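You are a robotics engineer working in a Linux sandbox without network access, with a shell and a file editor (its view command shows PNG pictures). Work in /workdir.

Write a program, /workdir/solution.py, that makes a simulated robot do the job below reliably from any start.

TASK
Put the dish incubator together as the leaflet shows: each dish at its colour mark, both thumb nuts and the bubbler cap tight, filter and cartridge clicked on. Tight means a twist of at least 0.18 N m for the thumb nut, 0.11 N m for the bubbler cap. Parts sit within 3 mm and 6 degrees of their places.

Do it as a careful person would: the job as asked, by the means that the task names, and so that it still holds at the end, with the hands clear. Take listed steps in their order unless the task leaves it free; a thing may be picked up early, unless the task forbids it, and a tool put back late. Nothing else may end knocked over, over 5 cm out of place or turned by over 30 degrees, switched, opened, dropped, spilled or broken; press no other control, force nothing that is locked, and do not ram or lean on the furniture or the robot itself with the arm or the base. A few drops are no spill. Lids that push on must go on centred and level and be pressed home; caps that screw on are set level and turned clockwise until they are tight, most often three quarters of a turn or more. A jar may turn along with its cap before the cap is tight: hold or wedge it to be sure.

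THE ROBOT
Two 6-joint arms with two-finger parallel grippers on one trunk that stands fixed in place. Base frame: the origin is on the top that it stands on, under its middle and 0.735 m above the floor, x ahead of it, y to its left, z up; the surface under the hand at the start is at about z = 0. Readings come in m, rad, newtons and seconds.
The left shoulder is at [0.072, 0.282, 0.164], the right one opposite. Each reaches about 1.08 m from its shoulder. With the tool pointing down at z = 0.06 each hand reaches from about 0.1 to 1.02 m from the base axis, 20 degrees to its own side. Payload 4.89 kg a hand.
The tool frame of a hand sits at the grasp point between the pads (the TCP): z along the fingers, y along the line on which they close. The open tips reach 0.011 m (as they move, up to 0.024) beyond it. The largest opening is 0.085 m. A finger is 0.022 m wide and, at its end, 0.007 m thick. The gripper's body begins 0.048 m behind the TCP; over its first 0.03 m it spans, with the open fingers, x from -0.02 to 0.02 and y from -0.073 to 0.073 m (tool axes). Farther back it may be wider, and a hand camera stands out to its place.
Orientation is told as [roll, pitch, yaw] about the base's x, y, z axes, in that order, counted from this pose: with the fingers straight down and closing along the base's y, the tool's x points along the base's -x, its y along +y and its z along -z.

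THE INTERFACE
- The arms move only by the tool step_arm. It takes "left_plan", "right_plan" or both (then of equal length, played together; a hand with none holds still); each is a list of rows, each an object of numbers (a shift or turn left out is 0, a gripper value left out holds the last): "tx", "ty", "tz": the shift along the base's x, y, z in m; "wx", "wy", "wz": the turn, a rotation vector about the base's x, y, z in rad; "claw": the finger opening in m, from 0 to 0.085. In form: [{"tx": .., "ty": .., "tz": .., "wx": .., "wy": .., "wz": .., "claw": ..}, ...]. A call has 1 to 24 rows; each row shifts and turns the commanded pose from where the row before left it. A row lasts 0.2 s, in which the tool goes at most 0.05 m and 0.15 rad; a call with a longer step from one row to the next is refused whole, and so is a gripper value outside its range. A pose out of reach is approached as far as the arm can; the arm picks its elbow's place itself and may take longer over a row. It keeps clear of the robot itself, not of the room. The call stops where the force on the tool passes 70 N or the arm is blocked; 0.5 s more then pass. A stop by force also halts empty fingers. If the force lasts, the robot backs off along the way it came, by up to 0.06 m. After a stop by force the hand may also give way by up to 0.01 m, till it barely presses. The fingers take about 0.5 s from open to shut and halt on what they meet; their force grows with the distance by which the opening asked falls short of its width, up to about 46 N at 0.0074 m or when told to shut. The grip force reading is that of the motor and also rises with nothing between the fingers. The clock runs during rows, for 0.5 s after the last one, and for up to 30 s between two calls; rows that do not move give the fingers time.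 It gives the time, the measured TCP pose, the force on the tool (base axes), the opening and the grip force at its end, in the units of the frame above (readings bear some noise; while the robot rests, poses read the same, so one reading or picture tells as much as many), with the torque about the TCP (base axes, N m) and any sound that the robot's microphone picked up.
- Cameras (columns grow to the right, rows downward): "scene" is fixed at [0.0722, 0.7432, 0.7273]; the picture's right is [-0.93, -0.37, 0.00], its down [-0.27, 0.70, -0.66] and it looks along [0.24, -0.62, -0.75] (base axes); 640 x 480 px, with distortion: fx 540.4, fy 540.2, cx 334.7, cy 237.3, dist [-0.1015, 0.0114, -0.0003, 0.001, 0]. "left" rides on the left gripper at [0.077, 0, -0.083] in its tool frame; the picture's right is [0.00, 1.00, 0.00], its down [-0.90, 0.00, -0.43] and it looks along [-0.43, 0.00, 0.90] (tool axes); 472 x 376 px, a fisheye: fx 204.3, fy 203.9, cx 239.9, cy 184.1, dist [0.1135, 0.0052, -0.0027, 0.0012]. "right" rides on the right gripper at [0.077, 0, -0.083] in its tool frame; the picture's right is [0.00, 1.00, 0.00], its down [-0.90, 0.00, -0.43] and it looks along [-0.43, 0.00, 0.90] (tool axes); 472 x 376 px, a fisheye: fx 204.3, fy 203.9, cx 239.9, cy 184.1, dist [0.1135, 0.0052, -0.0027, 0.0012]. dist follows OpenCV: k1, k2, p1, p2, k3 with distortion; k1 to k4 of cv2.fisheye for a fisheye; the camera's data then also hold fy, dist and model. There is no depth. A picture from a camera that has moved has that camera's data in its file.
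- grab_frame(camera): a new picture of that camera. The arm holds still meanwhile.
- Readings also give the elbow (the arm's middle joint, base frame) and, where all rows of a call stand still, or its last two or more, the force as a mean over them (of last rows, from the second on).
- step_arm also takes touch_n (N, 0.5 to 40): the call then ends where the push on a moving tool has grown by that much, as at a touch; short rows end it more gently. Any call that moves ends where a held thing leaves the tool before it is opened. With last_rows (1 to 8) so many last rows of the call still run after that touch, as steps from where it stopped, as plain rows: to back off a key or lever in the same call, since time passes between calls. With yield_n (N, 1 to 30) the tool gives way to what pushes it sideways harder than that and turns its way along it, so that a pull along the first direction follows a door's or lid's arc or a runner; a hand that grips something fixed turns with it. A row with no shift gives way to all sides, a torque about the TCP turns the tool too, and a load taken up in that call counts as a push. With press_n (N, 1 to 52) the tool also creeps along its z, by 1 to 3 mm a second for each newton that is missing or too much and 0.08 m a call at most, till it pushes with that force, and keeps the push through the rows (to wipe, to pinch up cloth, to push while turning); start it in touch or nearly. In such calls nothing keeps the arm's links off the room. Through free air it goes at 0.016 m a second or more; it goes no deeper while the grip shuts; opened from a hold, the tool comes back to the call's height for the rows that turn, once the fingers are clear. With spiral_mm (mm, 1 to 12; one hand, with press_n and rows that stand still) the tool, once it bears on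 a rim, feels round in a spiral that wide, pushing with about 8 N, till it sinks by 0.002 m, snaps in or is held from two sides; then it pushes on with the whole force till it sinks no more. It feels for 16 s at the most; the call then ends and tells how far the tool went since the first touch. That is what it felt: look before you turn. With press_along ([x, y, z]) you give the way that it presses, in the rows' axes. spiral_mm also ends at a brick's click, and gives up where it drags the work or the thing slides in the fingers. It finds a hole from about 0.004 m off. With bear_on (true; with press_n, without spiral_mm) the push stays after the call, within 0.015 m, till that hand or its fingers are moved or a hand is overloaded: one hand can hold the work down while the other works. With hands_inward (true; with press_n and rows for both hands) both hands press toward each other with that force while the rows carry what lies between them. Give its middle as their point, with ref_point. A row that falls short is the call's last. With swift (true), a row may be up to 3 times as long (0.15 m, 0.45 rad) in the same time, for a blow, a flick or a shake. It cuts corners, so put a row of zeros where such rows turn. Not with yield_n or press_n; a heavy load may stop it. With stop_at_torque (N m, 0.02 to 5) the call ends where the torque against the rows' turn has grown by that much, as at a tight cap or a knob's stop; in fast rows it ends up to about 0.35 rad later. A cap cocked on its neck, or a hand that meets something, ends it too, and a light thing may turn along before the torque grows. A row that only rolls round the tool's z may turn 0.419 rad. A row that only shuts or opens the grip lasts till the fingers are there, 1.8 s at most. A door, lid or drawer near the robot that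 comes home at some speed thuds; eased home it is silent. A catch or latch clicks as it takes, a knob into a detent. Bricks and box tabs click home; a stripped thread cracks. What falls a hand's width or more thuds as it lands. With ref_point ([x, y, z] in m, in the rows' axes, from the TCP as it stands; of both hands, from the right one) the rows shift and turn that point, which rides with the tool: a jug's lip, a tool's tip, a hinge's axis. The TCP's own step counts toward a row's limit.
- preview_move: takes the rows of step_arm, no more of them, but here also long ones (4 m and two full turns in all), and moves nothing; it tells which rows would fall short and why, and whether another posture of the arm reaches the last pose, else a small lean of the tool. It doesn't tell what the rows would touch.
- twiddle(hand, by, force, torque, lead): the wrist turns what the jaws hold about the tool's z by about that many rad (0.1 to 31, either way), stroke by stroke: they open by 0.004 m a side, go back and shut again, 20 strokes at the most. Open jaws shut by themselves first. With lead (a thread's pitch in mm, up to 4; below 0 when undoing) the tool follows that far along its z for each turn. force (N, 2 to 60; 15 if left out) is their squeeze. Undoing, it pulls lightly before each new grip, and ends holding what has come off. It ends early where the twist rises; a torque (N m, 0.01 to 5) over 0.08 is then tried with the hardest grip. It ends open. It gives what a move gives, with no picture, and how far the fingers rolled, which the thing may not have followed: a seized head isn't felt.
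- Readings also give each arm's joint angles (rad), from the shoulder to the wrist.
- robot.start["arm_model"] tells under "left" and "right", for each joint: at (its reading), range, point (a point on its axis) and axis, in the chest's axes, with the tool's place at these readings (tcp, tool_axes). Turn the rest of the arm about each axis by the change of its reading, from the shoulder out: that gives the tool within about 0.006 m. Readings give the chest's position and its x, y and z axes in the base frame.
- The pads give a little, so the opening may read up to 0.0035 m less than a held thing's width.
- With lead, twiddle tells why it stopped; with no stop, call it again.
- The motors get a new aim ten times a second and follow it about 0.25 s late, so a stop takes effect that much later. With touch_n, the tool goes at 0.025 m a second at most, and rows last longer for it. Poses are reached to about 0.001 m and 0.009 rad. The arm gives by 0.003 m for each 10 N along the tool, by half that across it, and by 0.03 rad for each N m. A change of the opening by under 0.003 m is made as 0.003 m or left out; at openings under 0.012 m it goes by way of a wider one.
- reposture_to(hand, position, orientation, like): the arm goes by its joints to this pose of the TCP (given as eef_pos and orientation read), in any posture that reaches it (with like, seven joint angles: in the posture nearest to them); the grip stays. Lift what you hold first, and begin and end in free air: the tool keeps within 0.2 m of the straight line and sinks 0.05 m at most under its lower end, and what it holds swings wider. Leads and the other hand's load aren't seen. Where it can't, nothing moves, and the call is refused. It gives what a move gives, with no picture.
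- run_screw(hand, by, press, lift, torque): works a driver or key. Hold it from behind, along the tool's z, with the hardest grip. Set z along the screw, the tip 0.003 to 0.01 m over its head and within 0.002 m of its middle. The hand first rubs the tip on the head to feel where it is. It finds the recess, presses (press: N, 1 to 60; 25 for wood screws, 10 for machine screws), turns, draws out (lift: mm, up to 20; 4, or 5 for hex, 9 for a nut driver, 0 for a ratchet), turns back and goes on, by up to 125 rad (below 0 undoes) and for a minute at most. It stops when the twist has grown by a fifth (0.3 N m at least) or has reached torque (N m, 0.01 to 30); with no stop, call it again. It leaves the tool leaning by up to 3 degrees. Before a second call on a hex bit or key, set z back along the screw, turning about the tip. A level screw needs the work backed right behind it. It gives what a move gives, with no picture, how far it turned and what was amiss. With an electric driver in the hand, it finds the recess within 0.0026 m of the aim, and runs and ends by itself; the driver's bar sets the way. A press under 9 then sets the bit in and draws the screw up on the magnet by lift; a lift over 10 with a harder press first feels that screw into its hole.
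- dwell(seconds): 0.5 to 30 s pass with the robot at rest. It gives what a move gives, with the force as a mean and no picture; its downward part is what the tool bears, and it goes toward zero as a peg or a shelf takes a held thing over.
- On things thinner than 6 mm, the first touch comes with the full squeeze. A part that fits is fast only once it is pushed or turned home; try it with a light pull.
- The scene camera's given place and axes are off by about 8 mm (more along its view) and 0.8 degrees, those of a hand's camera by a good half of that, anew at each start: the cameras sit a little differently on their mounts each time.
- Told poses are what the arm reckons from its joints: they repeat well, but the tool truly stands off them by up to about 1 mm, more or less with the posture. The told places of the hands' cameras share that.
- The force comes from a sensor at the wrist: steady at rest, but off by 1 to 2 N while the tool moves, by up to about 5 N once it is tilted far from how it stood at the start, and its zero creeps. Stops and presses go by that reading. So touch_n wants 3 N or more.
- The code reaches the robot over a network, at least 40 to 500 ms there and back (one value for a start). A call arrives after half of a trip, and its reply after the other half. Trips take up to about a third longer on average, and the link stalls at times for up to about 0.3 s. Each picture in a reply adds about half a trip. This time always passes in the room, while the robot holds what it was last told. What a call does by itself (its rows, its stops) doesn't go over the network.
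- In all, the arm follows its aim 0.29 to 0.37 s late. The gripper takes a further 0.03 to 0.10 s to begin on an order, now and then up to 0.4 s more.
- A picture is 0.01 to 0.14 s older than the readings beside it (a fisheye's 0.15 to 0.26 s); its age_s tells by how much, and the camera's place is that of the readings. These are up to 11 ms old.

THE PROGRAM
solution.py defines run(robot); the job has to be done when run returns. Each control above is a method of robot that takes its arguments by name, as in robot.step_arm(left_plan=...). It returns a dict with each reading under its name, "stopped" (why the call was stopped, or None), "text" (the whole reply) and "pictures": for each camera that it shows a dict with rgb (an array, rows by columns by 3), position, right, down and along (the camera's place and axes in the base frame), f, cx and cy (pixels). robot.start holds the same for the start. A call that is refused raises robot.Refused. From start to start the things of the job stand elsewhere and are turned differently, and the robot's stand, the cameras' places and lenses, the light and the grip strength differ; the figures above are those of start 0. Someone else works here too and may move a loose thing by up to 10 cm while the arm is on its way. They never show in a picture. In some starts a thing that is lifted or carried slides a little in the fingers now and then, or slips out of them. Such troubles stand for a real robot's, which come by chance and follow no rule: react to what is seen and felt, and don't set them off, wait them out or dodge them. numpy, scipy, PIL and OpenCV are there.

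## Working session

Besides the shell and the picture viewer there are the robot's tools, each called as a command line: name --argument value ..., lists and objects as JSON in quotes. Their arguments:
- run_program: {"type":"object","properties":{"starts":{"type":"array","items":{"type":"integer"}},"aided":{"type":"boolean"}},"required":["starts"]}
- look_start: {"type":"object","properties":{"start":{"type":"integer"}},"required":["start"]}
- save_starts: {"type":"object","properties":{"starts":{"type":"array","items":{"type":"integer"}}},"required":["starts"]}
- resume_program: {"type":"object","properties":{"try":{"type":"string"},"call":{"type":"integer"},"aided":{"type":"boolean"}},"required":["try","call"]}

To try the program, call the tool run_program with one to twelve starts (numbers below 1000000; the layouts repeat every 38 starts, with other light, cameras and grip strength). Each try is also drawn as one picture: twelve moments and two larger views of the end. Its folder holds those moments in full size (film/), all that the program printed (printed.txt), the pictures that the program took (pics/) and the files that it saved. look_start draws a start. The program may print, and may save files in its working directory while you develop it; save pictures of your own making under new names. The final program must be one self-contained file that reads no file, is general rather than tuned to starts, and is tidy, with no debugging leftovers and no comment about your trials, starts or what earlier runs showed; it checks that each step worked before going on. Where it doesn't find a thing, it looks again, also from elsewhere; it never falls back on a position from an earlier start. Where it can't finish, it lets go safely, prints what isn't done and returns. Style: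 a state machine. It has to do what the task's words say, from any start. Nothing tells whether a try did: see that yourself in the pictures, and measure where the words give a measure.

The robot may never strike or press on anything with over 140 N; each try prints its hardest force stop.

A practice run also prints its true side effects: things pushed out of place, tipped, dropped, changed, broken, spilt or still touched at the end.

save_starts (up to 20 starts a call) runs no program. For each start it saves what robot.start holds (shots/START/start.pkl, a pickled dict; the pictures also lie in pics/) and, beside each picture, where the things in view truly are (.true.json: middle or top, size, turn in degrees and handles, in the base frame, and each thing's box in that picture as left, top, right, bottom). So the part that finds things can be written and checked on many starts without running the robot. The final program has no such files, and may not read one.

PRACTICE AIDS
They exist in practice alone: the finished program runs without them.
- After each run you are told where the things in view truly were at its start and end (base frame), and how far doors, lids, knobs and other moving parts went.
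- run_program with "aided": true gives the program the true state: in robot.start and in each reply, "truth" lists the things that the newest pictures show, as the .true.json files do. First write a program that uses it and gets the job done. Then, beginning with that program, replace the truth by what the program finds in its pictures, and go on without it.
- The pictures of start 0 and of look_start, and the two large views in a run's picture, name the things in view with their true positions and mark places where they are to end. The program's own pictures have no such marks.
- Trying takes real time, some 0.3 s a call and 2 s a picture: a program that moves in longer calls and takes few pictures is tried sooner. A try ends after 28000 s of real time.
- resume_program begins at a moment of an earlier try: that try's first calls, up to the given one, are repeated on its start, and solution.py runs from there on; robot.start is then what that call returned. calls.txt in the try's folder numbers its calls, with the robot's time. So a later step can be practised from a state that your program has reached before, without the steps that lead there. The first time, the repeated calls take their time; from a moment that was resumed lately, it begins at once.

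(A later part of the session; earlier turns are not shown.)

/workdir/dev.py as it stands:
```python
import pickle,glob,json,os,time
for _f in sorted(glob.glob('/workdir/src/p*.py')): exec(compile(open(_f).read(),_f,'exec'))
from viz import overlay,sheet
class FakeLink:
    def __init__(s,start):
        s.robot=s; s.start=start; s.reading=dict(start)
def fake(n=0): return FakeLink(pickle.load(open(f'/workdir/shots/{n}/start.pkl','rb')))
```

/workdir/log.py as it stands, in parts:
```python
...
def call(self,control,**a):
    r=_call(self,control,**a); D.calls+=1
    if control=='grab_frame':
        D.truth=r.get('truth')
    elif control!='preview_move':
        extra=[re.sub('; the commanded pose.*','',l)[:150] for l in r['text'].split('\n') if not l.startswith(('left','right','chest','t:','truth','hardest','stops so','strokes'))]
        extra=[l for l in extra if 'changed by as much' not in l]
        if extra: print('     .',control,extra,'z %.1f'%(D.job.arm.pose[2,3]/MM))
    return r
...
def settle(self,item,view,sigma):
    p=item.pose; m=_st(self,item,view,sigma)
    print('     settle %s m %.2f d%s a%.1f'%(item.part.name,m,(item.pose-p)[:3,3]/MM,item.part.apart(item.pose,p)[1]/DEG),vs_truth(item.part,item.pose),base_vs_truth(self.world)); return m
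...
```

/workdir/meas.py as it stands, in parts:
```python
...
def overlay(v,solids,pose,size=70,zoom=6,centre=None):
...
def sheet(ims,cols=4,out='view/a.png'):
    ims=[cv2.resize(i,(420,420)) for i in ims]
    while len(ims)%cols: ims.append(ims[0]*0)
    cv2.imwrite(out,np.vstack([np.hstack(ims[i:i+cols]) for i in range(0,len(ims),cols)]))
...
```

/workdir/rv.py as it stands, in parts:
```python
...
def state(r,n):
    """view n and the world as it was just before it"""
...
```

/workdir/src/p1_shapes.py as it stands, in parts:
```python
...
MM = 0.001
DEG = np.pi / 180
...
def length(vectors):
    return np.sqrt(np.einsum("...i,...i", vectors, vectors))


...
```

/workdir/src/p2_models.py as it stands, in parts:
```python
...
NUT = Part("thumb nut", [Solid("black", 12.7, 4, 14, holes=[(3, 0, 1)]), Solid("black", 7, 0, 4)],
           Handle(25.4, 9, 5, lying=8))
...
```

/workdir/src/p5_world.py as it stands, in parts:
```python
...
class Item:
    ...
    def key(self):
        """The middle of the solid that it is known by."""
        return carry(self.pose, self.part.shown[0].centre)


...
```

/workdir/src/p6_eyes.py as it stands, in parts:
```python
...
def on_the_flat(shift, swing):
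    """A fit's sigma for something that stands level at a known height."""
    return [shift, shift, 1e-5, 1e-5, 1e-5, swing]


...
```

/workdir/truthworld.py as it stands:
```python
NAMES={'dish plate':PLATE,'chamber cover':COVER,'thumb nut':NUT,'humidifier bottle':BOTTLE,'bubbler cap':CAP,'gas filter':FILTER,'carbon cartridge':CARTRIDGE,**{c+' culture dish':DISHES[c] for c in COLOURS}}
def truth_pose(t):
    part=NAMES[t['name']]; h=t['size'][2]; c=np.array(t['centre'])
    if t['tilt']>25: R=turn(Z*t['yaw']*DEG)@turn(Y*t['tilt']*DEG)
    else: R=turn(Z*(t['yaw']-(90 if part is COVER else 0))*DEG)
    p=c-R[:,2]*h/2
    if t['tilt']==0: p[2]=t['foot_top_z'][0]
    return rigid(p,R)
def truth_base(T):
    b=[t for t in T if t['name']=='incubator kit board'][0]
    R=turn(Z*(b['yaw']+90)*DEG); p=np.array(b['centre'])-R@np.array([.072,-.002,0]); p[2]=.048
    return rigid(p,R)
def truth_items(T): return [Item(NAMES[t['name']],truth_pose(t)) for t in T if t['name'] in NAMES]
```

```bash
cd /workdir && sed -i "s/'stops so','strokes'/'stops so','strokes','head pan'/" log.py; grep -v "^     . step_arm \['head" runs/022_start6/log.txt | cut -c1-150 | head -135 | grep -v "^plan\|^grip\|^seat\|^check"; cat > a2.py <<'E'
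from rv import *
import sys
ims=[];L=[]
for r in ('022_start0','022_start4','022_start6','022_start3'):
    for n in range(30,60):
        try: v,w,e=state(r,n)
        except: break
        if v.label in('check','screw') and v.x['part']=='thumb nut':
            it=min((i for i in w.items if i.part is NUT),key=lambda i:length(i.key[:2]-v.tool[:2,3]))
            ims.append(overlay(v,NUT.shown[:1],it.pose,80)); L.append('%s %d %.2f'%(r[-1],n,e.settle(it,v,on_the_flat(3*MM,5*DEG))))
sheet(ims,6,labels=L)
E
python3 a2.py
```

```text
survey   None        c29 v0 t43 cpu7.3 missing [] {'blue': (69, 93), 'red': (69, 7), 'green': (-69, 93), 'yellow': (-69, 7)} cam [array([ 1. , -4.7, -
inspect  dish plate  c33 v10 t59 cpu0.4 
approach dish plate  c40 v11 t75 cpu0.3 err[ 0.7  0.3 -0.5] tilt 0/0 yaw -0
deliver  dish plate  c47 v12 t91 cpu0.1 hold err[-1.   0.2 -0.3] tilt 0/0 yaw -0 base[-0.3 -1.1]
     feel True [-0.2  0.  -0.2] F [-0.2  0.5 -1.3]
     settle dish plate m 0.52 d[ 0.2 -0.9 -0. ] a0.3 err[ 0.1 -1.  -0.5] tilt 0/0 yaw -0 base[-0.1 -1.1]
approach dish plate  c56 v14 t102 cpu0.2 err[ 0.2 -1.  -0.5] tilt 0/0 yaw -1
deliver  dish plate  c61 v15 t112 cpu0.2 hold err[ 0.9 -0.1 -0.7] tilt 0/1 yaw -0 base[ 0.  -1.2]
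     feel True [ 0.2  0.1 -0.6] F [-0.2  0.6 -1.1]
     settle dish plate m 0.50 d[-1.  -0.7 -0. ] a0.2 err[ 0.3 -1.  -0.5] tilt 0/0 yaw 0 base[ 0.5 -1.3]
inspect  blue dish   c71 v17 t126 cpu1.6 
approach blue dish   c76 v18 t140 cpu0.2 err[ 0.5 -0.6 -0. ] tilt 0/0 yaw 0
     settle dish plate m 0.51 d[ 0.7  0.1 -0. ] a0.3 err[ 1.   0.  -0.5] tilt 0/0 yaw 0 base[ 1.1 -0.2]
deliver  blue dish   c81 v19 t150 cpu0.2 hold err[ 1.5 -0.5  1.1] tilt 0/1 yaw 0 base[ 1.1 -0.2]
     feel True [-0.2 -0.1  0.6] F [-0.3 -0.6  0.3]
     settle blue dish m 0.71 d[-1.3  0.7 -0. ] a0.0 err[-0.1  0.2  0. ] tilt 0/0 yaw 0 base[ 1.3 -0.2]
approach red dish    c90 v21 t164 cpu0.2 err[ 0.1 -0.6 -0. ] tilt 0/0 yaw 0
     settle dish plate m 0.55 d[ 0.3 -0.  -0. ] a0.0 err[ 0.8 -0.2 -0.5] tilt 0/0 yaw 1 base[ 0.8 -0.4]
deliver  red dish    c95 v22 t173 cpu0.1 hold err[ 0.3 -0.4 -0.4] tilt 0/1 yaw 0 base[ 0.8 -0.4]
     feel True [ 0.  -0.5 -0.4] F [ 0.1 -0.5 -0.1]
     settle red dish m 0.73 d[0.2 0.2 0. ] a0.0 err[0.4 0.8 0. ] tilt 0/0 yaw 0 base[ 1.1 -0.4]
approach green dish  c104 v24 t187 cpu0.7 err[ 0.1 -1.3 -0. ] tilt 0/0 yaw 0
     settle dish plate m 0.47 d[ 0.3 -0.7  0. ] a0.4 err[ 1.3 -0.7 -0.5] tilt 0/0 yaw 1 base[ 1.  -0.1]
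deliver  green dish  c109 v25 t198 cpu0.1 hold err[ 0.9  0.7 -0.3] tilt 0/0 yaw 0 base[ 1.  -0.1]
     feel True [-0.2  0.1  2.6] F [ 0.  -0.3 -0.6]
     . step_arm ['the left tool went since the first touch: [-0.0016, 0.0042, 0.0001]', 'head pan, tilt: [-0.028, 1.103]', 'stopped in row 3 (left han
     settle green dish m 0.73 d[-2.1  3.  -0. ] a0.0 err[ 0.3 -0.7  0. ] tilt 0/0 yaw 0 base[ 1.2 -0.5]
green dish: it does not sit right
recover  green dish  c117 v27 t216 cpu0.0 
inspect  green dish  c121 v27 t220 cpu0.2 
approach green dish  c125 v28 t225 cpu0.2 err[-0.3 -0.6  0.7] tilt 3/0 yaw 0
     settle dish plate m 0.45 d[-0.7  2.  -0. ] a0.2 err[ 0.5 -1.  -0.5] tilt 0/0 yaw -0 base[ 1.  -0.5]
deliver  green dish  c130 v29 t234 cpu0.1 hold err[-0.1 -0.1  0.5] tilt 0/3 yaw 0 base[ 1.  -0.5]
     feel True [-0.5 -0.4  1.1] F [-0.5 -0.5  0.5]
     settle green dish m 0.72 d[ 0.2 -1.1 -0. ] a0.0 err[ 0.7 -0.8  0. ] tilt 0/0 yaw 0 base[ 1.  -0.5]
approach yellow dish c139 v31 t249 cpu0.2 err[ 0.4  0.1 -0. ] tilt 0/0 yaw 0
     settle dish plate m 0.45 d[-0.1  0.2 -0. ] a0.0 err[ 0.8  0.1 -0.5] tilt 0/0 yaw 1 base[ 0.8 -0.4]
deliver  yellow dish c144 v32 t258 cpu0.1 hold err[-0.1  0.2 -0.2] tilt 0/0 yaw 0 base[ 0.8 -0.4]
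     feel True [ 0.   0.2 -0.5] F [ 0.4 -1.1  0.6]
     settle yellow dish m 0.90 d[ 0.1 -0.4 -0. ] a0.0 err[0.1 0.2 0. ] tilt 0/0 yaw 0 base[ 1.1 -0.2]
approach cover       c154 v34 t273 cpu0.2 err[2.9 2.5 4. ] tilt 6/0 yaw 0
deliver  cover       c159 v35 t282 cpu0.1 hold err[-0.   2.1  8.1] tilt 0/0 yaw -0 base[1.6 0.6]
     feel True [0.1 0.2 8.8] F [ 0.1 -1.1 -1.5]
     . step_arm ['the left tool went since the first touch: [-0.0026, 0.0006, 0.0001]', 'head pan, tilt: [-0.028, 1.103]', 'stopped in row 3 (left han
cover: it does not go in
recover  cover       c163 v36 t295 cpu0.0 
put_aside cover       c167 v36 t306 cpu0.0 
inspect  cover       c171 v36 t312 cpu0.2 
approach cover       c175 v37 t320 cpu0.2 err[ 0.4 -0.1 -0. ] tilt 0/0 yaw -0
deliver  cover       c180 v38 t329 cpu0.1 hold err[ 0.4 -1.4 -0.6] tilt 0/1 yaw 0 base[1.5 0.3]
     feel True [ 0.2 -0.3 -0.3] F [-0.3 -0.1 -1.8]
     settle cover m 0.66 d[ 0.5 -0.4  0. ] a0.6 err[ 0.9 -1.   0. ] tilt 0/0 yaw -0 base[2.4 0.4]
approach thumb nut   c191 v40 t349 cpu1.1 err[ 0.4 -0.2 -0. ] tilt 0/0 yaw 0
deliver  thumb nut   c196 v41 t360 cpu0.4 hold err[ 0.2 -0.3  0.9] tilt 0/1 yaw 0 base[1.6 0.1]
     feel True [-0.3 -0.6  0.4] F [-1.  -1.3 -1.4]
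     settle thumb nut m 0.84 d[-0.5 -0.8 -0. ] a0.0 err[0.2 0.4 0. ] tilt 0/0 yaw 0 base[1.7 0.6]
     . twiddle ['head pan, tilt: [-0.028, 1.103]', 'fingers rolled: 9.425'] z 118.1
     . twiddle ['head pan, tilt: [-0.028, 1.103]', 'fingers rolled: 9.425'] z 117.2
     . twiddle ['head pan, tilt: [-0.028, 1.103]', 'fingers rolled: 9.425'] z 115.3
     . twiddle ['head pan, tilt: [-0.028, 1.103]', 'fingers rolled: 9.425'] z 113.4
     . twiddle ['head pan, tilt: [-0.028, 1.103]', 'fingers rolled: 0.454', 'stopped: the twist at the wrist rose to the torque asked for'] z 114.1
     settle thumb nut m 0.82 d[ 0.  -0.   0.4] a0.0 err[0.3 0.4 0.4] tilt 0/0 yaw 0 base[1.8 0.6]
screw    thumb nut   c218 v43 t562 cpu0.3 
inspect  thumb nut   c222 v44 t570 cpu1.0 
approach thumb nut   c227 v45 t583 cpu0.5 err[ 0.3 -0.2 -0. ] tilt 0/0 yaw 0
deliver  thumb nut   c232 v46 t594 cpu0.1 hold err[ 0.6 -0.1  0.2] tilt 0/0 yaw 0 base[1.5 1. ]
     feel True [ 0.1 -0.3  9.1] F [-0.6 -0.8 -0.8]
     . step_arm ['the left tool went since the first touch: [-0.0002, 0.0, 0.0]', 'head pan, tilt: [-0.028, 1.103]', 'stopped in row 3 (left hand): it
     settle thumb nut m 0.01 d[0. 0. 0.] a0.0 err[0.7 0.2 0. ] tilt 0/0 yaw 0 base[1.6 0.9]
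thumb nut: it does not sit right
recover  thumb nut   c241 v48 t612 cpu0.0 
inspect  thumb nut   c245 v48 t616 cpu0.6 
seek     thumb nut   c267 v49 t647 cpu6.9 
inspect  thumb nut   c270 v56 t652 cpu1.2 
thumb nut: neither hand can take it
recover  thumb nut   c271 v57 t684 cpu0.0 
seek     thumb nut   c290 v57 t710 cpu5.2 
inspect  thumb nut   c293 v63 t715 cpu1.0 
thumb nut: neither hand can take it
recover  thumb nut   c294 v64 t747 cpu0.0 
seek     thumb nut   c317 v64 t786 cpu8.8 
inspect  thumb nut   c320 v71 t790 cpu0.8 
seek     thumb nut   c348 v72 t844 cpu14.6 
inspect  thumb nut   c351 v80 t848 cpu0.9 
seek     thumb nut   c385 v81 t922 cpu15.2 
inspect  thumb nut   c388 v90 t927 cpu0.9 
seek     thumb nut   c422 v91 t1002 cpu15.9 
inspect  thumb nut   c425 v100 t1007 cpu0.6 
seek     thumb nut   c434 v101 t1022 cpu7.9 
```

View /workdir/view/a.png

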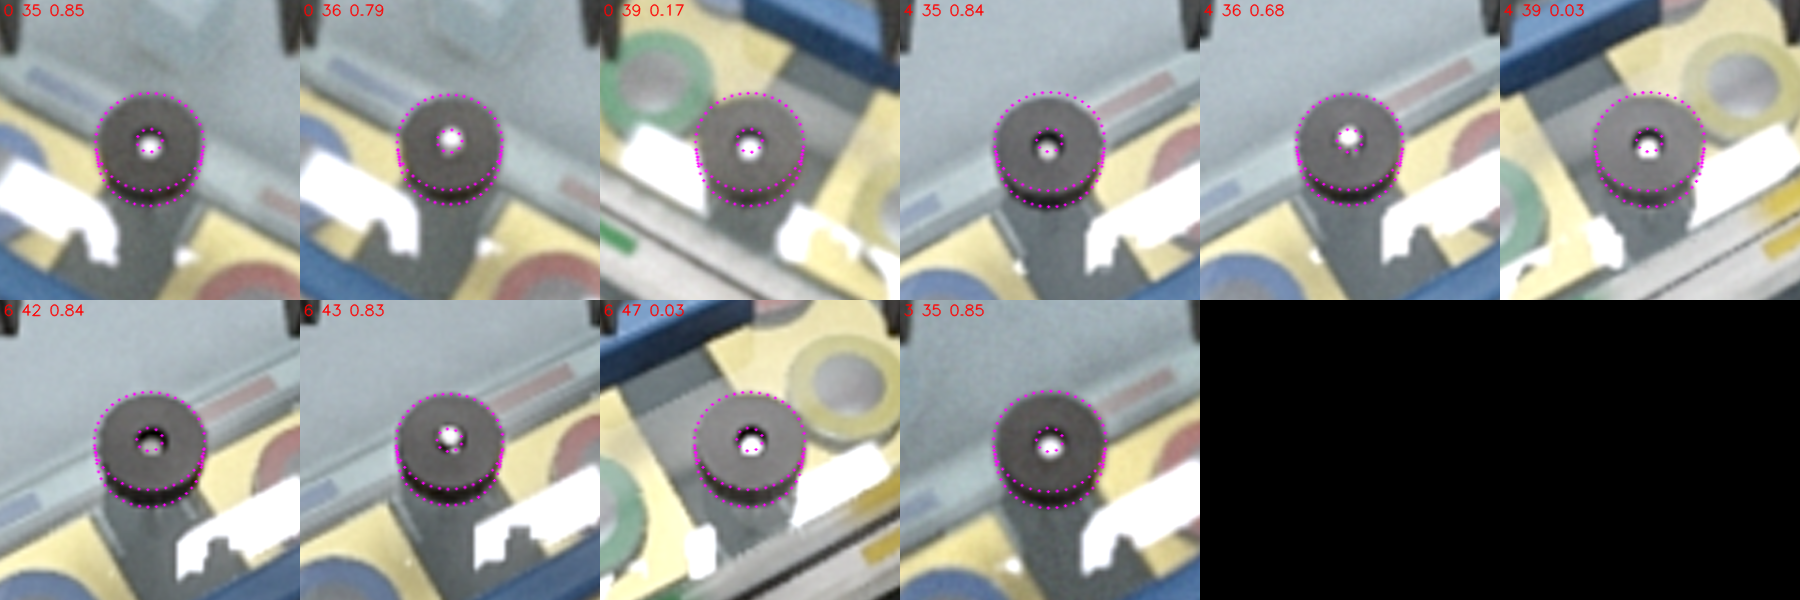

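```bash
cd /workdir && wc -l src/*.py log.py && cat src/p7_job.py
```

```text
  195 src/p1_shapes.py
  153 src/p2_models.py
  263 src/p3_vision.py
  193 src/p4_arms.py
  236 src/p5_world.py
  340 src/p6_eyes.py
  389 src/p7_job.py
   87 log.py
 1856 total


# ---------------------------------------------------------------- the job

MOST_TROUBLES = 12
LOOK_TURNS = np.array([0, 40, -40, 80, -80, 120, -120]) * DEG
LOOKOUTS = list(itertools.product((60, 190, -70), (0, -200, 200, -380, 380, -540, 540)))


@dataclass
class Step:
    """One picture of the leaflet. Sizes are in mm, on the incubator.

    entry is how far above its final height the part meets what guides it, and loose how far above
    it comes to rest. It is then screwed down (pitch, twist), clicked on, or left as it is.
    """

    part: Part
    place: tuple
    height: float = 0
    entry: float = 0
    loose: float = 0
    yaw: float = 0
    carrier: "Step" = None
    pitch: float = 0
    twist: float = 0
    clicks: bool = False
    item: Item = None
    done: bool = False

    def nominal(self, world):
        return world.on_base(self.place, self.height * MM, self.yaw)

    def final(self, world):
        """Where the part belongs, given where the part under it has come to stand."""
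        goal = self.nominal(world)
        if self.carrier:
            goal = self.carrier.item.pose @ inverse(self.carrier.nominal(world)) @ goal
        return goal

    def rest(self, world):
        return shifted(self.final(world), self.loose * MM * Z)


def leaflet_steps(marks):
    plates = {place[1]: Step(PLATE, place, yaw=90 * DEG) for place in PLATE_PLACES}
    dishes = [Step(DISHES[colour], (np.sign(x) * WELL_OFFSET, y), WELL_FLOOR, entry=4, carrier=plates[y])
              for colour, (x, y) in marks.items()]
    nuts = [Step(NUT, place, 38, entry=16, loose=6, pitch=1, twist=0.3) for place in STUD_PLACES]
    bottle = Step(BOTTLE, SOCKET_PLACE, entry=18)
    cap = Step(CAP, SOCKET_PLACE, 20, entry=48, loose=9, carrier=bottle, pitch=3, twist=0.22)
    return [*plates.values(), *dishes, Step(COVER, (0, 50), entry=18), *nuts, bottle, cap,
            Step(FILTER, SOCKET_PLACE, 73, entry=9, loose=1, carrier=cap, clicks=True),
            Step(CARTRIDGE, NIPPLE_PLACE, entry=10, loose=1, clicks=True)]


class Job:
    """The state machine. Each state is a method that returns the next one."""

    def __init__(self, robot):
        self.link = Link(robot)
        self.arms = [Arm(self.link, side) for side in ("left", "right")]
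        self.world = World(self.arms)
        self.eyes = Eyes(self.world)
        self.arm, self.steps, self.step, self.grasp = self.arms[0], [], None, None
        self.holding, self.troubles, self.last_seen = False, 0, {}

    def run(self):
        state = self.survey
        while state:
            try:
                state = state()
            except Trouble as trouble:
                print(f"{self.step.part.name if self.step else 'survey'}: {trouble}")
                self.troubles += 1
                state = self.recover if self.troubles < MOST_TROUBLES else self.finish

    # ------------------------------------------------------------ moves shared by the states

    def park(self, arm):
        if length((arm.pose - arm.rest)[:3, 3]) > 10 * MM:
            above = shifted(arm.pose, max(0, 0.42 - arm.pose[2, 3]) * Z)
            way = self.steps and self.world.route(arm, arm.pose, arm.rest, arm.opening)
            arm.follow(way or line(arm.pose, above) + arm.sweep(above, arm.rest))

    def travel(self, arm, way, opening=None):
        """Take this arm along a free way, with the other one out of the way."""
        if not way:
            raise Trouble(f"there is no free way for the {arm.side} hand")
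        self.park(self.world.other(arm))
        self.arm = arm
        if opening:
            arm.set_fingers(min(opening, arm.opening))
        arm.follow(way)
        if opening:
            arm.set_fingers(opening)

    def hover(self, arm, stance):
        above = shifted(stance.tool, HOVER * Z)
        self.travel(arm, self.world.route(arm, arm.pose, above, min(stance.opening, arm.opening)), stance.opening)

    def go_over(self, arm, point, yaws, heights):
        """Bring the arm's camera over a point. Returns whether that could be done."""
        self.park(self.world.other(arm))
        way = self.world.vantage(arm, point, yaws, heights)
        if not way or not arm.reaches(way):
            return False
        self.travel(arm, way, WIDE_OPEN)
        return True

    def look_at(self, point, heights):
        """Look at a point from above with whichever arm can, from another side at each new try."""
        for arm in sorted(self.arms, key=lambda arm: (arm is not self.arm) * 0.15 + length(arm.shoulder - point)):
            yaws = arm.pan(rigid(point, DOWN)) + np.roll(LOOK_TURNS, -self.troubles)
            if self.go_over(arm, point, yaws, heights):
                return self.eyes.look(arm)
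        return None

    def arms_in_turn(self):
        return [self.arm, self.world.other(self.arm)]

    def can_do(self, grasp):
        """Whether there is a way to the grasp's two stances, and the arm can follow it."""
        arm, world = grasp.arm, self.world
        there = world.route(arm, arm.pose, grasp.pick.tool, grasp.pick.opening)
        onward = there and world.route(arm, grasp.pick.tool, grasp.place.tool, grasp.handle.width, grasp)
        if not onward:
            return False
        self.park(world.other(arm))
        return arm.reaches(there + onward)

    def let_go(self):
        grasp = self.grasp
        grasp.item.pose, grasp.item.distance = grasp.arm.pose @ grasp.hold, np.inf
        grasp.arm.ease_off()
        grasp.arm.set_fingers(grasp.place.opening)
        self.holding = False
        grasp.arm.rise()

    def forget(self, item):
        self.last_seen[item.part] = item.key
        self.world.items = [each for each in self.world.items if each is not item]

    # ------------------------------------------------------------ states

    def survey(self):
        """Find the incubator, learn the cameras' errors on it, and list the parts."""
        world, eyes = self.world, self.eyes
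        for arm in self.arms:
            self.park(arm)
        views = [arm.picture(world.other(arm)) for arm in self.arms]
        world.base = world.bench = eyes.find_base(views)
        if world.base is None:
            raise Trouble("the incubator is not in sight")
        wide = []
        for arm in self.arms:
            facing = heading(world.base)
            if self.go_over(arm, world.on_base((60, -200 * arm.mirror))[:3, 3], facing + LOOK_TURNS / 2, (0.3, 0.36)):
                wide.append(arm.picture(world.other(arm)))
            near = [arm.picture(world.other(arm)) for side in np.array([-55, 20, 95]) * DEG * arm.mirror
                    if self.go_over(arm, carry(world.base, MAT.centre), facing + side + LOOK_TURNS / 3, (0.14, 0.18))]
            if len(near) < 2 or not eyes.calibrate(near):
                raise Trouble(f"the {arm.side} camera did not get a clear look at the incubator")
        for view in views + wide:
            view.recalibrate()
        eyes.find_bench(wide + views)
        eyes.search(wide)
        self.steps, self.troubles = leaflet_steps(eyes.marks), 0
        return self.choose

    def choose(self):
        """Take up the first step that is not done."""
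        step = next((step for step in self.steps if not step.done), None)
        if step is not self.step:
            self.step, self.troubles = step, 0
        if step is None:
            return self.finish
        if step.item:
            return self.check
        loose = self.world.loose(step.part)
        if not loose:
            return self.seek
        return self.plan if min(item.distance for item in loose) < NEAR else self.inspect

    def seek(self):
        """Look round for the step's part, beginning where it was last seen."""
        part, world = self.step.part, self.world
        points = [world.on_base(place)[:3, 3] for place in LOOKOUTS]
        if part in self.last_seen:
            points = sorted([self.last_seen[part], *points], key=lambda point: length(point - self.last_seen[part]))
        for point in points:
            if self.look_at(point, (0.22, 0.28, 0.34)) and world.loose(part):
                return self.choose
        self.troubles += 3
        raise Trouble("it was not found")

    def inspect(self):
        """Look from near at a part that has been seen from afar only."""
        item = min(self.world.loose(self.step.part), key=lambda item: item.distance)
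        self.last_seen[item.part] = item.key
        self.look_at(item.key, (0.14, 0.17, 0.2))
        return self.plan if self.world.loose(item.part) else self.seek

    def plan(self):
        """Choose an item and a grasp: straight to its place, or else to a spot from which that works."""
        part, world, arms, goal = self.step.part, self.world, self.arms_in_turn(), self.step.rest(self.world)
        items = sorted(world.loose(part), key=lambda item: (item.distance > NEAR, tilt(item.pose) > 3 * DEG))
        direct = (grasp for item in items for grasp in world.grasps(item, part.handle, goal, arms))
        detours = (grasp for item in items for grasp in world.detours(item, goal, arms))
        for self.aside, grasps in enumerate([direct, detours]):
            self.grasp = next(filter(self.can_do, grasps), None)
            if self.grasp:
                return self.approach
        self.forget(items[0])
        raise Trouble("neither hand can take it")

    def approach(self):
        """Stand over the item, look again, and aim at where it is now."""
        grasp, world = self.grasp, self.world
        arm, part, expected = grasp.arm, grasp.item.part, grasp.pick.tool @ grasp.hold
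        self.last_seen[part] = grasp.item.key
        self.hover(arm, grasp.pick)
        view = self.eyes.look(arm)
        item = min(world.loose(part), key=lambda item: part.apart(item.pose, expected)[0], default=None)
        if item is None or part.apart(item.pose, expected)[0] > 15 * MM:
            raise Trouble("it is no longer where it was seen")
        if self.eyes.refine(item, view) < LEAST_MERIT:
            self.forget(item)
            raise Trouble("it cannot be made out from above")
        gripping = part.likest(item.pose, expected)
        grasp.item = item
        stance = part.apart(gripping, expected)[1] < 20 * DEG and world.stance(grasp, gripping)
        if not stance:
            raise Trouble("it lies otherwise than it seemed")
        grasp.pick = stance
        return self.grip

    def grip(self):
        """Come down round the item and close the fingers on it."""
        grasp = self.grasp
        arm, item = grasp.arm, grasp.item
        arm.move(shifted(grasp.pick.tool, 0.75 * HOVER * Z))
        arm.set_fingers(grasp.pick.opening)
        arm.lower(grasp.pick.tool)
        arm.set_fingers(grasp.handle.shut)
        if not arm.holds(grasp.handle):
            self.forget(item)
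            raise Trouble("the fingers did not close on it")
        self.holding = True
        return self.put_aside if self.aside else self.deliver

    def deliver(self):
        """Carry the item over its place, and look at the place and at how the item sits in the hand."""
        grasp, step, world = self.grasp, self.step, self.world
        arm, item = grasp.arm, grasp.item
        above = shifted(grasp.place.tool, (step.entry - step.loose + 25) * MM * Z)
        self.travel(arm, world.route(arm, arm.pose, above, grasp.handle.width, grasp))
        item.pose = arm.pose @ grasp.hold
        view = self.eyes.look(arm, item)
        if step.carrier:
            self.eyes.settle(step.carrier.item, view, on_the_flat(1 * MM, 1 * DEG))
        tool = item.part.likest(step.rest(world), grasp.place.tool @ grasp.hold) @ inverse(grasp.hold)
        grasp.place.tool, moved = tool, length((tool - grasp.place.tool)[:2, 3])
        if moved > 15 * MM:
            raise Trouble("its place has moved")
        return self.seat

    def seat(self):
        """Lower the item by feel until it rests in its place, and let go."""
        grasp, step = self.grasp, self.step
        arm, tool = grasp.arm, grasp.place.tool
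        arm.move(shifted(tool, (step.entry - step.loose + 20) * MM * Z))
        arm.lower(shifted(tool, (step.entry - step.loose + 6) * MM * Z))
        if not arm.feel(shifted(tool, -8 * MM * Z)):
            raise Trouble("nothing bears it at its place")
        if step.entry and (arm.pose - tool)[2, 3] > 2 * MM:
            arm.press(9, 3, spiral_mm=3)
            arm.ease_off()
        if step.entry > 5 and (arm.pose - tool)[2, 3] > 4.5 * MM:
            raise Trouble("it does not go in")
        self.link.sounds = ""
        self.let_go()
        step.item, grasp.item.seated = grasp.item, True
        step.item.pose = step.rest(self.world)
        return self.check

    def put_aside(self):
        """Set the item down on the spot that its grasp names."""
        grasp = self.grasp
        arm, tool = grasp.arm, grasp.place.tool
        self.travel(arm, self.world.route(arm, arm.pose, shifted(tool, 0.025 * Z), grasp.handle.width, grasp))
        arm.feel(shifted(tool, -4 * MM * Z))
        self.let_go()
        return self.choose

    def upright_stance(self, item):
        for arm in self.arms_in_turn():
            grasp = Grasp(arm, item, item.part.handle, item.part.handle.hold())
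            grasp.pick = self.world.best_stance(grasp, item.pose)
            if grasp.pick:
                return grasp
        raise Trouble("neither hand can stand over it")

    def check(self):
        """Look from above whether the item has come to rest in its place."""
        step, item = self.step, self.step.item
        if step.loose or length(yaw_and_lean(self.arm.pose)[1]) > 20 * DEG:
            self.grasp = self.upright_stance(item)
            self.hover(self.grasp.arm, self.grasp.pick)
        view = self.eyes.look(self.arm)
        merit = self.eyes.settle(item, view, on_the_flat(3 * MM, 5 * DEG))
        shift, swing = item.part.apart(item.pose, step.rest(self.world))
        if merit < LEAST_MERIT / 2 or shift > 2.3 * MM or swing > 4 * DEG:
            step.item, item.seated = None, False
            raise Trouble("it does not sit right")
        step.done = not step.loose
        return self.choose if step.done else self.screw if step.pitch else self.click

    def take_again(self):
        """Come down round the seated item, upright. Returns the tool's pose there."""
        grasp = self.grasp
        tool = grasp.item.part.likest(grasp.item.pose, grasp.pick.tool @ grasp.hold) @ inverse(grasp.hold)
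        grasp.arm.move(shifted(tool, 0.75 * HOVER * Z))
        grasp.arm.lower(tool)
        return tool

    def screw(self):
        """Turn a nut or the cap clockwise until it takes the twist."""
        step, arm, tool = self.step, self.grasp.arm, self.take_again()
        turns, due, tight = 0, step.loose / step.pitch, False
        while not tight and turns < due + 3:
            arm.move(shifted(tool, -min(turns, due) * step.pitch * MM * Z))
            reply = self.link.call("twiddle", hand=arm.side, by=3 * np.pi, torque=step.twist, lead=step.pitch)
            turns += max(reply["fingers rolled"] / (2 * np.pi), 0.2)
            tight = "torque asked" in str(reply["stopped"])
        arm.set_fingers(self.grasp.pick.opening)
        arm.move(shifted(tool, HOVER * Z))
        if not tight:
            raise Trouble("it did not get tight")
        step.item.pose = shifted(step.item.pose, -step.loose * MM * Z)
        view = self.eyes.look(arm)
        self.eyes.settle(step.item, view, [1e-5, 1e-5, 5 * MM, 1e-5, 1e-5, 1e-5])
        step.done = True
        return self.choose

    def click(self):
        """Push the filter or the cartridge down, harder and harder, until it is heard to snap on."""
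        step, arm, tool = self.step, self.grasp.arm, self.take_again()
        arm.set_fingers(step.part.handle.shut)
        for force in (20, 32, 43, 52):
            if "snap" not in self.link.sounds:
                arm.press(force, 10)
        arm.ease_off()
        arm.set_fingers(self.grasp.pick.opening)
        arm.move(shifted(tool, HOVER * Z))
        if "snap" not in self.link.sounds:
            raise Trouble("it did not click")
        step.item.pose = shifted(step.item.pose, -step.loose * MM * Z)
        step.done = True
        return self.choose

    def recover(self):
        """Get the hand empty and clear, so that the step can begin again."""
        arm, grasp = self.arm, self.grasp
        if not self.steps:
            return self.survey
        if self.holding and not arm.holds(grasp.handle):
            self.holding = False
            grasp.item.pose = arm.pose @ grasp.hold
            self.forget(grasp.item)
        if self.holding:
            grasp.place = grasp.pick
            return self.put_aside
        if arm.opening < self.step.part.handle.width + 4 * MM:
            arm.set_fingers(self.step.part.handle.width + 10 * MM)
        if arm.pose[2, 3] < 0.2:
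            arm.rise()
        return self.choose

    def finish(self):
        """Take the hands clear and tell what is left undone."""
        for arm in self.arms:
            self.park(arm)
        undone = [step.part.name for step in self.steps if not step.done]
        print("Not done: " + (", ".join(undone) or "everything") if undone or not self.steps else "All done.")


def run(robot):
    Job(robot).run()
```

```bash
cd /workdir && cat src/p1_shapes.py src/p2_models.py
```

```text
"""Put the dish incubator together, in the leaflet's order.

Every part is a small model of boxes and cylinders. The same models are fitted to the
hand cameras' pictures and are used to plan grasps and paths that touch nothing else.
Poses are 4 x 4 matrices in the robot's base frame; lengths are in metres.
"""
import copy
import functools
import itertools
from dataclasses import dataclass

import cv2
import numpy as np
from scipy.spatial.transform import Rotation

MM = 0.001
DEG = np.pi / 180
X, Y, Z = np.eye(3)


# ---------------------------------------------------------------- poses

def turn(vector):
    return Rotation.from_rotvec(vector).as_matrix()


def rotvec(matrix):
    return Rotation.from_matrix(matrix).as_rotvec()


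def rigid(position=(0, 0, 0), rotation=np.eye(3)):
    pose = np.eye(4)
    pose[:3, :3], pose[:3, 3] = rotation, position
    return pose


def inverse(pose):
    return rigid(-pose[:3, 3] @ pose[:3, :3], pose[:3, :3].T)


def carry(pose, points):
    return np.asarray(points) @ pose[:3, :3].T + pose[:3, 3]


def shifted(pose, shift):
    return rigid(pose[:3, 3] + shift, pose[:3, :3])


def length(vectors):
    return np.sqrt(np.einsum("...i,...i", vectors, vectors))


def unit(vectors):
    return vectors / (length(vectors)[..., None] + 1e-12)


def wrap(angle, period=2 * np.pi):
    return (angle + period / 2) % period - period / 2


def angle_between(a, b):
    return np.arccos(np.clip(a @ b, -1, 1))


def shortest_turn(a, b):
    """The rotation vector that takes unit vector a to unit vector b."""
    return unit(np.cross(a, b)) * angle_between(a, b)


def level_across(axis):
    """A rotation whose z is this axis and whose x is level."""
    across = unit(np.cross(Z, axis))
    return np.array([across, np.cross(axis, across), axis]).T


def heading(pose):
    return np.arctan2(pose[1, 0], pose[0, 0])


def tilt(pose):
    return angle_between(pose[:3, 2], Z)


def circle(count):
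    angles = (np.arange(count) + 0.5) * 2 * np.pi / count
    return np.c_[np.cos(angles), np.sin(angles), np.zeros(count)]


def spread(half, spacing):
    """Evenly spaced points inside -half..half."""
    count = max(1, round(2 * half / spacing))
    return ((np.arange(count) + 0.5) / count * 2 - 1) * half


# ---------------------------------------------------------------- shapes

class Solid:
    """An upright cylinder (size: its radius) or box (size: two half widths), given in mm.

    holes lists round openings in its end faces as (radius, y, +1 top or -1 bottom).
    """

    def __init__(self, paint, size, low, high, at=(0, 0), holes=()):
        self.paint = paint
        self.round = np.isscalar(size)
        self.half = np.array([*np.broadcast_to(size, 2), (high - low) / 2]) * MM
        self.centre = np.array([*at, (low + high) / 2]) * MM
        self.holes = [(radius * MM, y * MM, side) for radius, y, side in holes]
        self.rims = None

    def moved(self, centre):
        twin = copy.copy(self)
        twin.centre = centre
        return twin

    def distance(self, points):
        offset = np.abs(points - self.centre)
        if self.round:
            gaps = np.stack([length(offset[..., :2]) - self.half[0], offset[..., 2] - self.half[2]], -1)
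        else:
            gaps = offset - self.half
        return length(np.maximum(gaps, 0)) + np.minimum(gaps.max(-1), 0)

    def hides(self, points, eye):
        """Which points have this solid between them and the eye."""
        start, ray = eye - self.centre, points - eye + 1e-9
        near, far = (-self.half - start) / ray, (self.half - start) / ray
        enter, leave = np.minimum(near, far).max(1), np.maximum(near, far).min(1)
        if self.round:
            a, b, c = (ray[:, :2] ** 2).sum(1), ray[:, :2] @ start[:2], start[:2] @ start[:2] - self.half[0] ** 2
            root = np.sqrt(np.maximum(b * b - a * c, 0))
            enter, leave = np.maximum(enter, (-b - root) / a), np.minimum(leave, (-b + root) / a)
        return np.maximum(enter, 0) < np.minimum(leave, 1)

    def skin(self, spacing):
        """Points on the surface, and their normals."""
        points, normals = [], []
        for axis, side in itertools.product([2] if self.round else range(3), (-1, 1)):
            ranges = [[side * h] if i == axis else spread(h, spacing) for i, h in enumerate(self.half)]
            face = np.array(list(itertools.product(*ranges)))
            if self.round:
                face = face[length(face[:, :2]) < self.half[0]]
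            for radius, y, hole_side in self.holes:
                if axis == 2 and side == hole_side:
                    face = face[length(face[:, :2] - (0, y)) > radius]
            points.append(face)
            normals.append(np.tile(side * np.eye(3)[axis], (len(face), 1)))
        if self.round:
            radial = circle(max(8, round(2 * np.pi * self.half[0] / spacing)))
            for height in spread(self.half[2], spacing):
                points.append(radial * self.half[0] + height * Z)
                normals.append(radial)
        return np.vstack(points) + self.centre, np.vstack(normals)

    def sharp_edges(self):
        """Rows of (point, normal of one face, normal of the other, is a hole's rim)."""
        rows = []
        spacing = np.clip(self.half.max() / 7, 2 * MM, 4 * MM)

        def ring(radius, y, side, hole):
            for radial in circle(max(8, round(2 * np.pi * radius / spacing))):
                point = radial * radius + (0, y, side * self.half[2])
                rows.append([*point, *side * Z, *(-radial if hole else radial), hole])

        for radius, y, side in self.holes:
            ring(radius, y, side, True)
        if self.round:
            for side in (-1, 1):
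                ring(self.half[0], 0, side, False)
        else:
            for (i, j, k), a, b in itertools.product([(2, 0, 1), (2, 1, 0), (0, 1, 2)], (-1, 1), (-1, 1)):
                first, second = a * np.eye(3)[i], b * np.eye(3)[j]
                for along in spread(self.half[k] * 0.85, spacing):
                    rows.append([*(first + second) * self.half + along * np.eye(3)[k], *first, *second, False])
        return np.array(rows)

    def edges(self, eye):
        """Edge points facing the eye: place, tangent, outward way, is a crease, is a hole's rim."""
        if self.rims is None:
            self.rims = self.sharp_edges()
        points, first, second, hole = self.rims[:, :3], self.rims[:, 3:6], self.rims[:, 6:9], self.rims[:, 9] > 0
        eye = eye - self.centre
        sees_first, sees_second = ((eye - points) * first).sum(1) > 0, ((eye - points) * second).sum(1) > 0
        seen = sees_first | (sees_second & ~hole)
        crease = sees_first & sees_second & ~hole
        outward = np.where((hole | crease)[:, None], second, first + second)
        rows = np.c_[points, np.cross(first, second), outward, crease, hole][seen]
        if self.round and length(eye[:2]) > 1.5 * self.half[0]:
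            for side in (-1, 1):
                radial = turn(side * np.arccos(self.half[0] / length(eye[:2])) * Z) @ unit(eye * (1, 1, 0))
                line = [[*radial * self.half[0] + height * Z, *Z, *radial, False, False]
                        for height in spread(self.half[2], 2 * MM)]
                rows = np.vstack([rows, line])
        rows[:, :3] += self.centre
        return rows


class Thing:
    """Solids that belong together, in a frame at the middle of their underside."""

    def __init__(self, solids):
        self.solids = solids
        self.middle = np.mean([solid.centre for solid in solids], axis=0)
        self.bound = max(length(np.abs(solid.centre - self.middle) + solid.half) for solid in solids)

    def distance(self, points):
        return np.min([solid.distance(points) for solid in self.solids], axis=0)


class Handle:
    """Where a part is taken, given in mm.

    width: its size between the fingers. height: where they take it when it stands, and bite: how
    far their tips go past that. lying: the height at which they take it when it lies, if it can.
    """

    def __init__(self, width, height, bite, lying=0, fragile=False):
        self.width, self.height, self.bite, self.lying = width * MM, height * MM, bite * MM, lying * MM
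        self.shut = self.width - 4 * MM if fragile else 0.0

    def hold(self, lean=0.0, tipped=0.0, slide=0.0):
        """The part's pose in the frame of a tool that takes it across its x, leaning off its axis."""
        if tipped < 30 * DEG:
            height, bite, slant = self.height, self.bite, abs(lean)
        else:
            height, bite, slant = self.lying or self.height, max(self.width / 2 - 3 * MM, 8 * MM), abs(tipped - abs(lean))
        depth = min((bite - PAD_HALF_WIDTH * np.sin(slant)) / np.cos(slant), 14 * MM)
        axes = turn(lean * X) @ np.array([Y, X, -Z]).T
        return inverse(rigid((height + slide) * Z + (depth - tip_reach(self.width)) * axes[:, 2], axes))


class Part(Thing):
    """A loose part of the kit. Its first solid is the one that is looked for in pictures.

    sides: how many turns about its axis look alike (0: round). heart: the paint at its middle.
    """

    def __init__(self, name, solids, handle, sides=0, unseen=(), heart=None):
        super().__init__([*solids, *unseen])
        self.name, self.shown, self.handle, self.sides = name, solids, handle, sides
        self.heart, self.can_lie = heart or solids[0].paint, handle.lying > 0
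        self.skins = [solid.skin(max(4 * MM, solid.half.max() / 6)) for solid in self.solids]
        self.skin = np.vstack([points for points, _ in self.skins])

    def likest(self, pose, model):
        """Of the poses in which the part looks as it does at pose, the nearest to model."""
        between = inverse(pose) @ model
        twist = np.arctan2(between[1, 0] - between[0, 1], between[0, 0] + between[1, 1])
        if self.sides:
            twist -= wrap(twist, 2 * np.pi / self.sides)
        return pose @ rigid(rotation=turn(twist * Z))

    def apart(self, first, second):
        """The distance and the angle between two poses of the part."""
        first, key = self.likest(first, second), self.shown[0].centre
        return length(carry(first, key) - carry(second, key)), length(rotvec(first[:3, :3] @ second[:3, :3].T))


COLOURS = ("red", "green", "blue", "yellow")
PLATE = Part("dish plate", [Solid("yellow", (28, 52), 0, 13, holes=[(18.6, 26, 1), (18.6, -26, 1)])],
             Handle(56, 7, 4.5), sides=2)
DISHES = {colour: Part(colour + " dish", [Solid(colour, 18, 7, 14, holes=[(11, 0, 1)])],
                       Handle(37, 10.5, 4, fragile=True), unseen=[Solid("glass", 17.5, 0, 7)], heart="glass")
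          for colour in COLOURS}
COVER = Part("cover", [Solid("blue", (5.2, 25.2), 38, 57.6)],
             Handle(12, 49, 6.5), sides=2, unseen=[Solid("glass", (62, 81), 0, 38)])
NUT = Part("thumb nut", [Solid("black", 12.7, 4, 14, holes=[(3, 0, 1)]), Solid("black", 7, 0, 4)],
           Handle(25.4, 9, 5, lying=8))
BOTTLE = Part("bottle", [Solid("white", 12, 54, 68, holes=[(8, 0, 1)]), Solid("glass", (17.1, 17.1), 35, 53.5),
                         Solid("water", (17.1, 17.1), 0, 35)],
              Handle(34, 42, 10, lying=38), sides=4)
CAP = Part("bubbler cap", [Solid("blue", 17, 35, 53), Solid("white", 4, 53, 63), Solid("white", 2.8, 0, 35)],
           Handle(34, 44, 7, lying=44))
CAP_TUBE = Handle(5.6, 19, 8, lying=19)
FILTER = Part("gas filter", [Solid("yellow", 15, 12, 20), Solid("white", 3, 20, 32)],
              Handle(30, 16, 6, lying=16), unseen=[Solid("white", 7, 0, 12)])
CARTRIDGE = Part("cartridge", [Solid("black", 12.9, 12, 50), Solid("green", 12.8, 50, 58),
                               Solid("white", 13, 0, 12, holes=[(4.3, 0, -1)])],
                 Handle(26, 45, 12, lying=41))
KIT = [PLATE, PLATE, *DISHES.values(), COVER, NUT, NUT, BOTTLE, CAP, FILTER, CARTRIDGE]

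# The incubator's frame lies on its top face: x toward the leaflet, y to the left. Sizes in mm.
BOARD_TOP, BASE_TOP = 8 * MM, 48 * MM
PLATE_PLACES = [(0, 93), (0, 7)]
MARK_PLACES = [(69, 93), (69, 7), (-69, 93), (-69, 7)]
STUD_PLACES = [(44, 50), (-44, 50)]
SOCKET_PLACE, NIPPLE_PLACE, HOLDER_PLACE = (30, -92), (-40, -100), (132, -322)
WELL_OFFSET, WELL_FLOOR = 26, 9
MAT = Solid("mat", (63.9, 82.9), -0.02, 0, (0, 50))
RING = Solid("white", 13.6, -0.02, 0, NIPPLE_PLACE)
BOARD = Solid("board", (155, 380), -48, -40, (72, -2))
HOUSING = Solid("white", (76, 140), -40, -0.1, (0, -2))
HOLDER = Solid("white", 16, -40, -2, HOLDER_PLACE, holes=[(4, 0, 1)])
SOCKET = Solid("white", (22.5, 22.5), 0, 18, SOCKET_PLACE)
STUDS = [Solid("white", 3, 0, 54, place) for place in STUD_PLACES]
PINS = [Solid("white", 4, -40, -31, place) for place in [(100, -257), (33, -324), (-33, -324)]]
TABLE = Solid("white", (2000, 2000), -148, -48)
BENCH = Thing([TABLE, BOARD])
WALLS = Thing([Solid("white", (50, 2000), -50, 1500, (505, 0)), Solid("white", (2000, 50), -50, 1500, (0, -720))])
BASE = Thing([HOUSING, SOCKET, *STUDS, Solid("white", 4, 0, 10, NIPPLE_PLACE)])
FIXTURES = [Thing([HOLDER]), Thing(PINS)]
LEAFLET = Thing([Solid("white", (30, 212), 0, 300, (30, 0))])
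LEAFLET_POSE = rigid((245 * MM, 0, -BASE_TOP), turn(27 * DEG * Y))
MAST = Thing([Solid("black", 60, 0, 220)])


# ---------------------------------------------------------------- the hand

WIDE_OPEN = 0.085
DOWN = np.diag([-1.0, 1.0, -1.0])
LENS = np.array([0.077, 0, -0.083])
PAD_HALF_WIDTH = 11 * MM
WRIST_SOLIDS = [Solid("hand", 39, -145, -85), Solid("hand", (19, 18), -113, -76, (82, 0)),
                Solid("hand", (20, 8), -122, -96, (52, 0)), Solid("hand", (15, 20), -114, -76, (-44, 0))]


def tip_reach(opening):
    """How far the finger tips stand beyond the TCP."""
    return np.sqrt(0.0575 ** 2 - (opening / 2 - 0.0056) ** 2) - 0.033


def finger_solids(opening):
    half, tip = opening / 2 / MM, tip_reach(opening) / MM
    solids = [Solid("hand", (20, max(63, half + 31)), -100, min(-48, tip - 62))]
    for side in (-1, 1):
        solids += [Solid("hand", (11.5, 4), tip - 40, tip, (0, side * (half + 4))),
                   Solid("hand", (14, 9), tip - 48, tip - 36, (0, side * (half + 9))),
                   Solid("hand", (19, 16), tip - 64, tip - 45, (0, side * (half + 15)))]
    return solids


@functools.lru_cache(maxsize=None)
def hand_points(opening):
    """Points on the hand's surface, in the tool's frame."""
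    solids = finger_solids(opening) + WRIST_SOLIDS
    points = [solid.skin(np.clip(solid.half.min(), 6 * MM, 12 * MM))[0] for solid in solids]
    corners = np.array(list(itertools.product((-1, 1), repeat=3)))
    return np.vstack(points + [solid.centre + corners * solid.half for solid in solids if not solid.round])


def attitude(yaw, lean=np.zeros(3)):
    """The tool pointing down, turned by yaw and then leaned by a level rotation vector."""
    return turn(lean) @ turn(yaw * Z) @ DOWN


def yaw_and_lean(tool):
    lean = shortest_turn(-Z, tool[:3, 2])
    return heading(turn(-lean) @ tool[:3, :3] @ DOWN), lean
```

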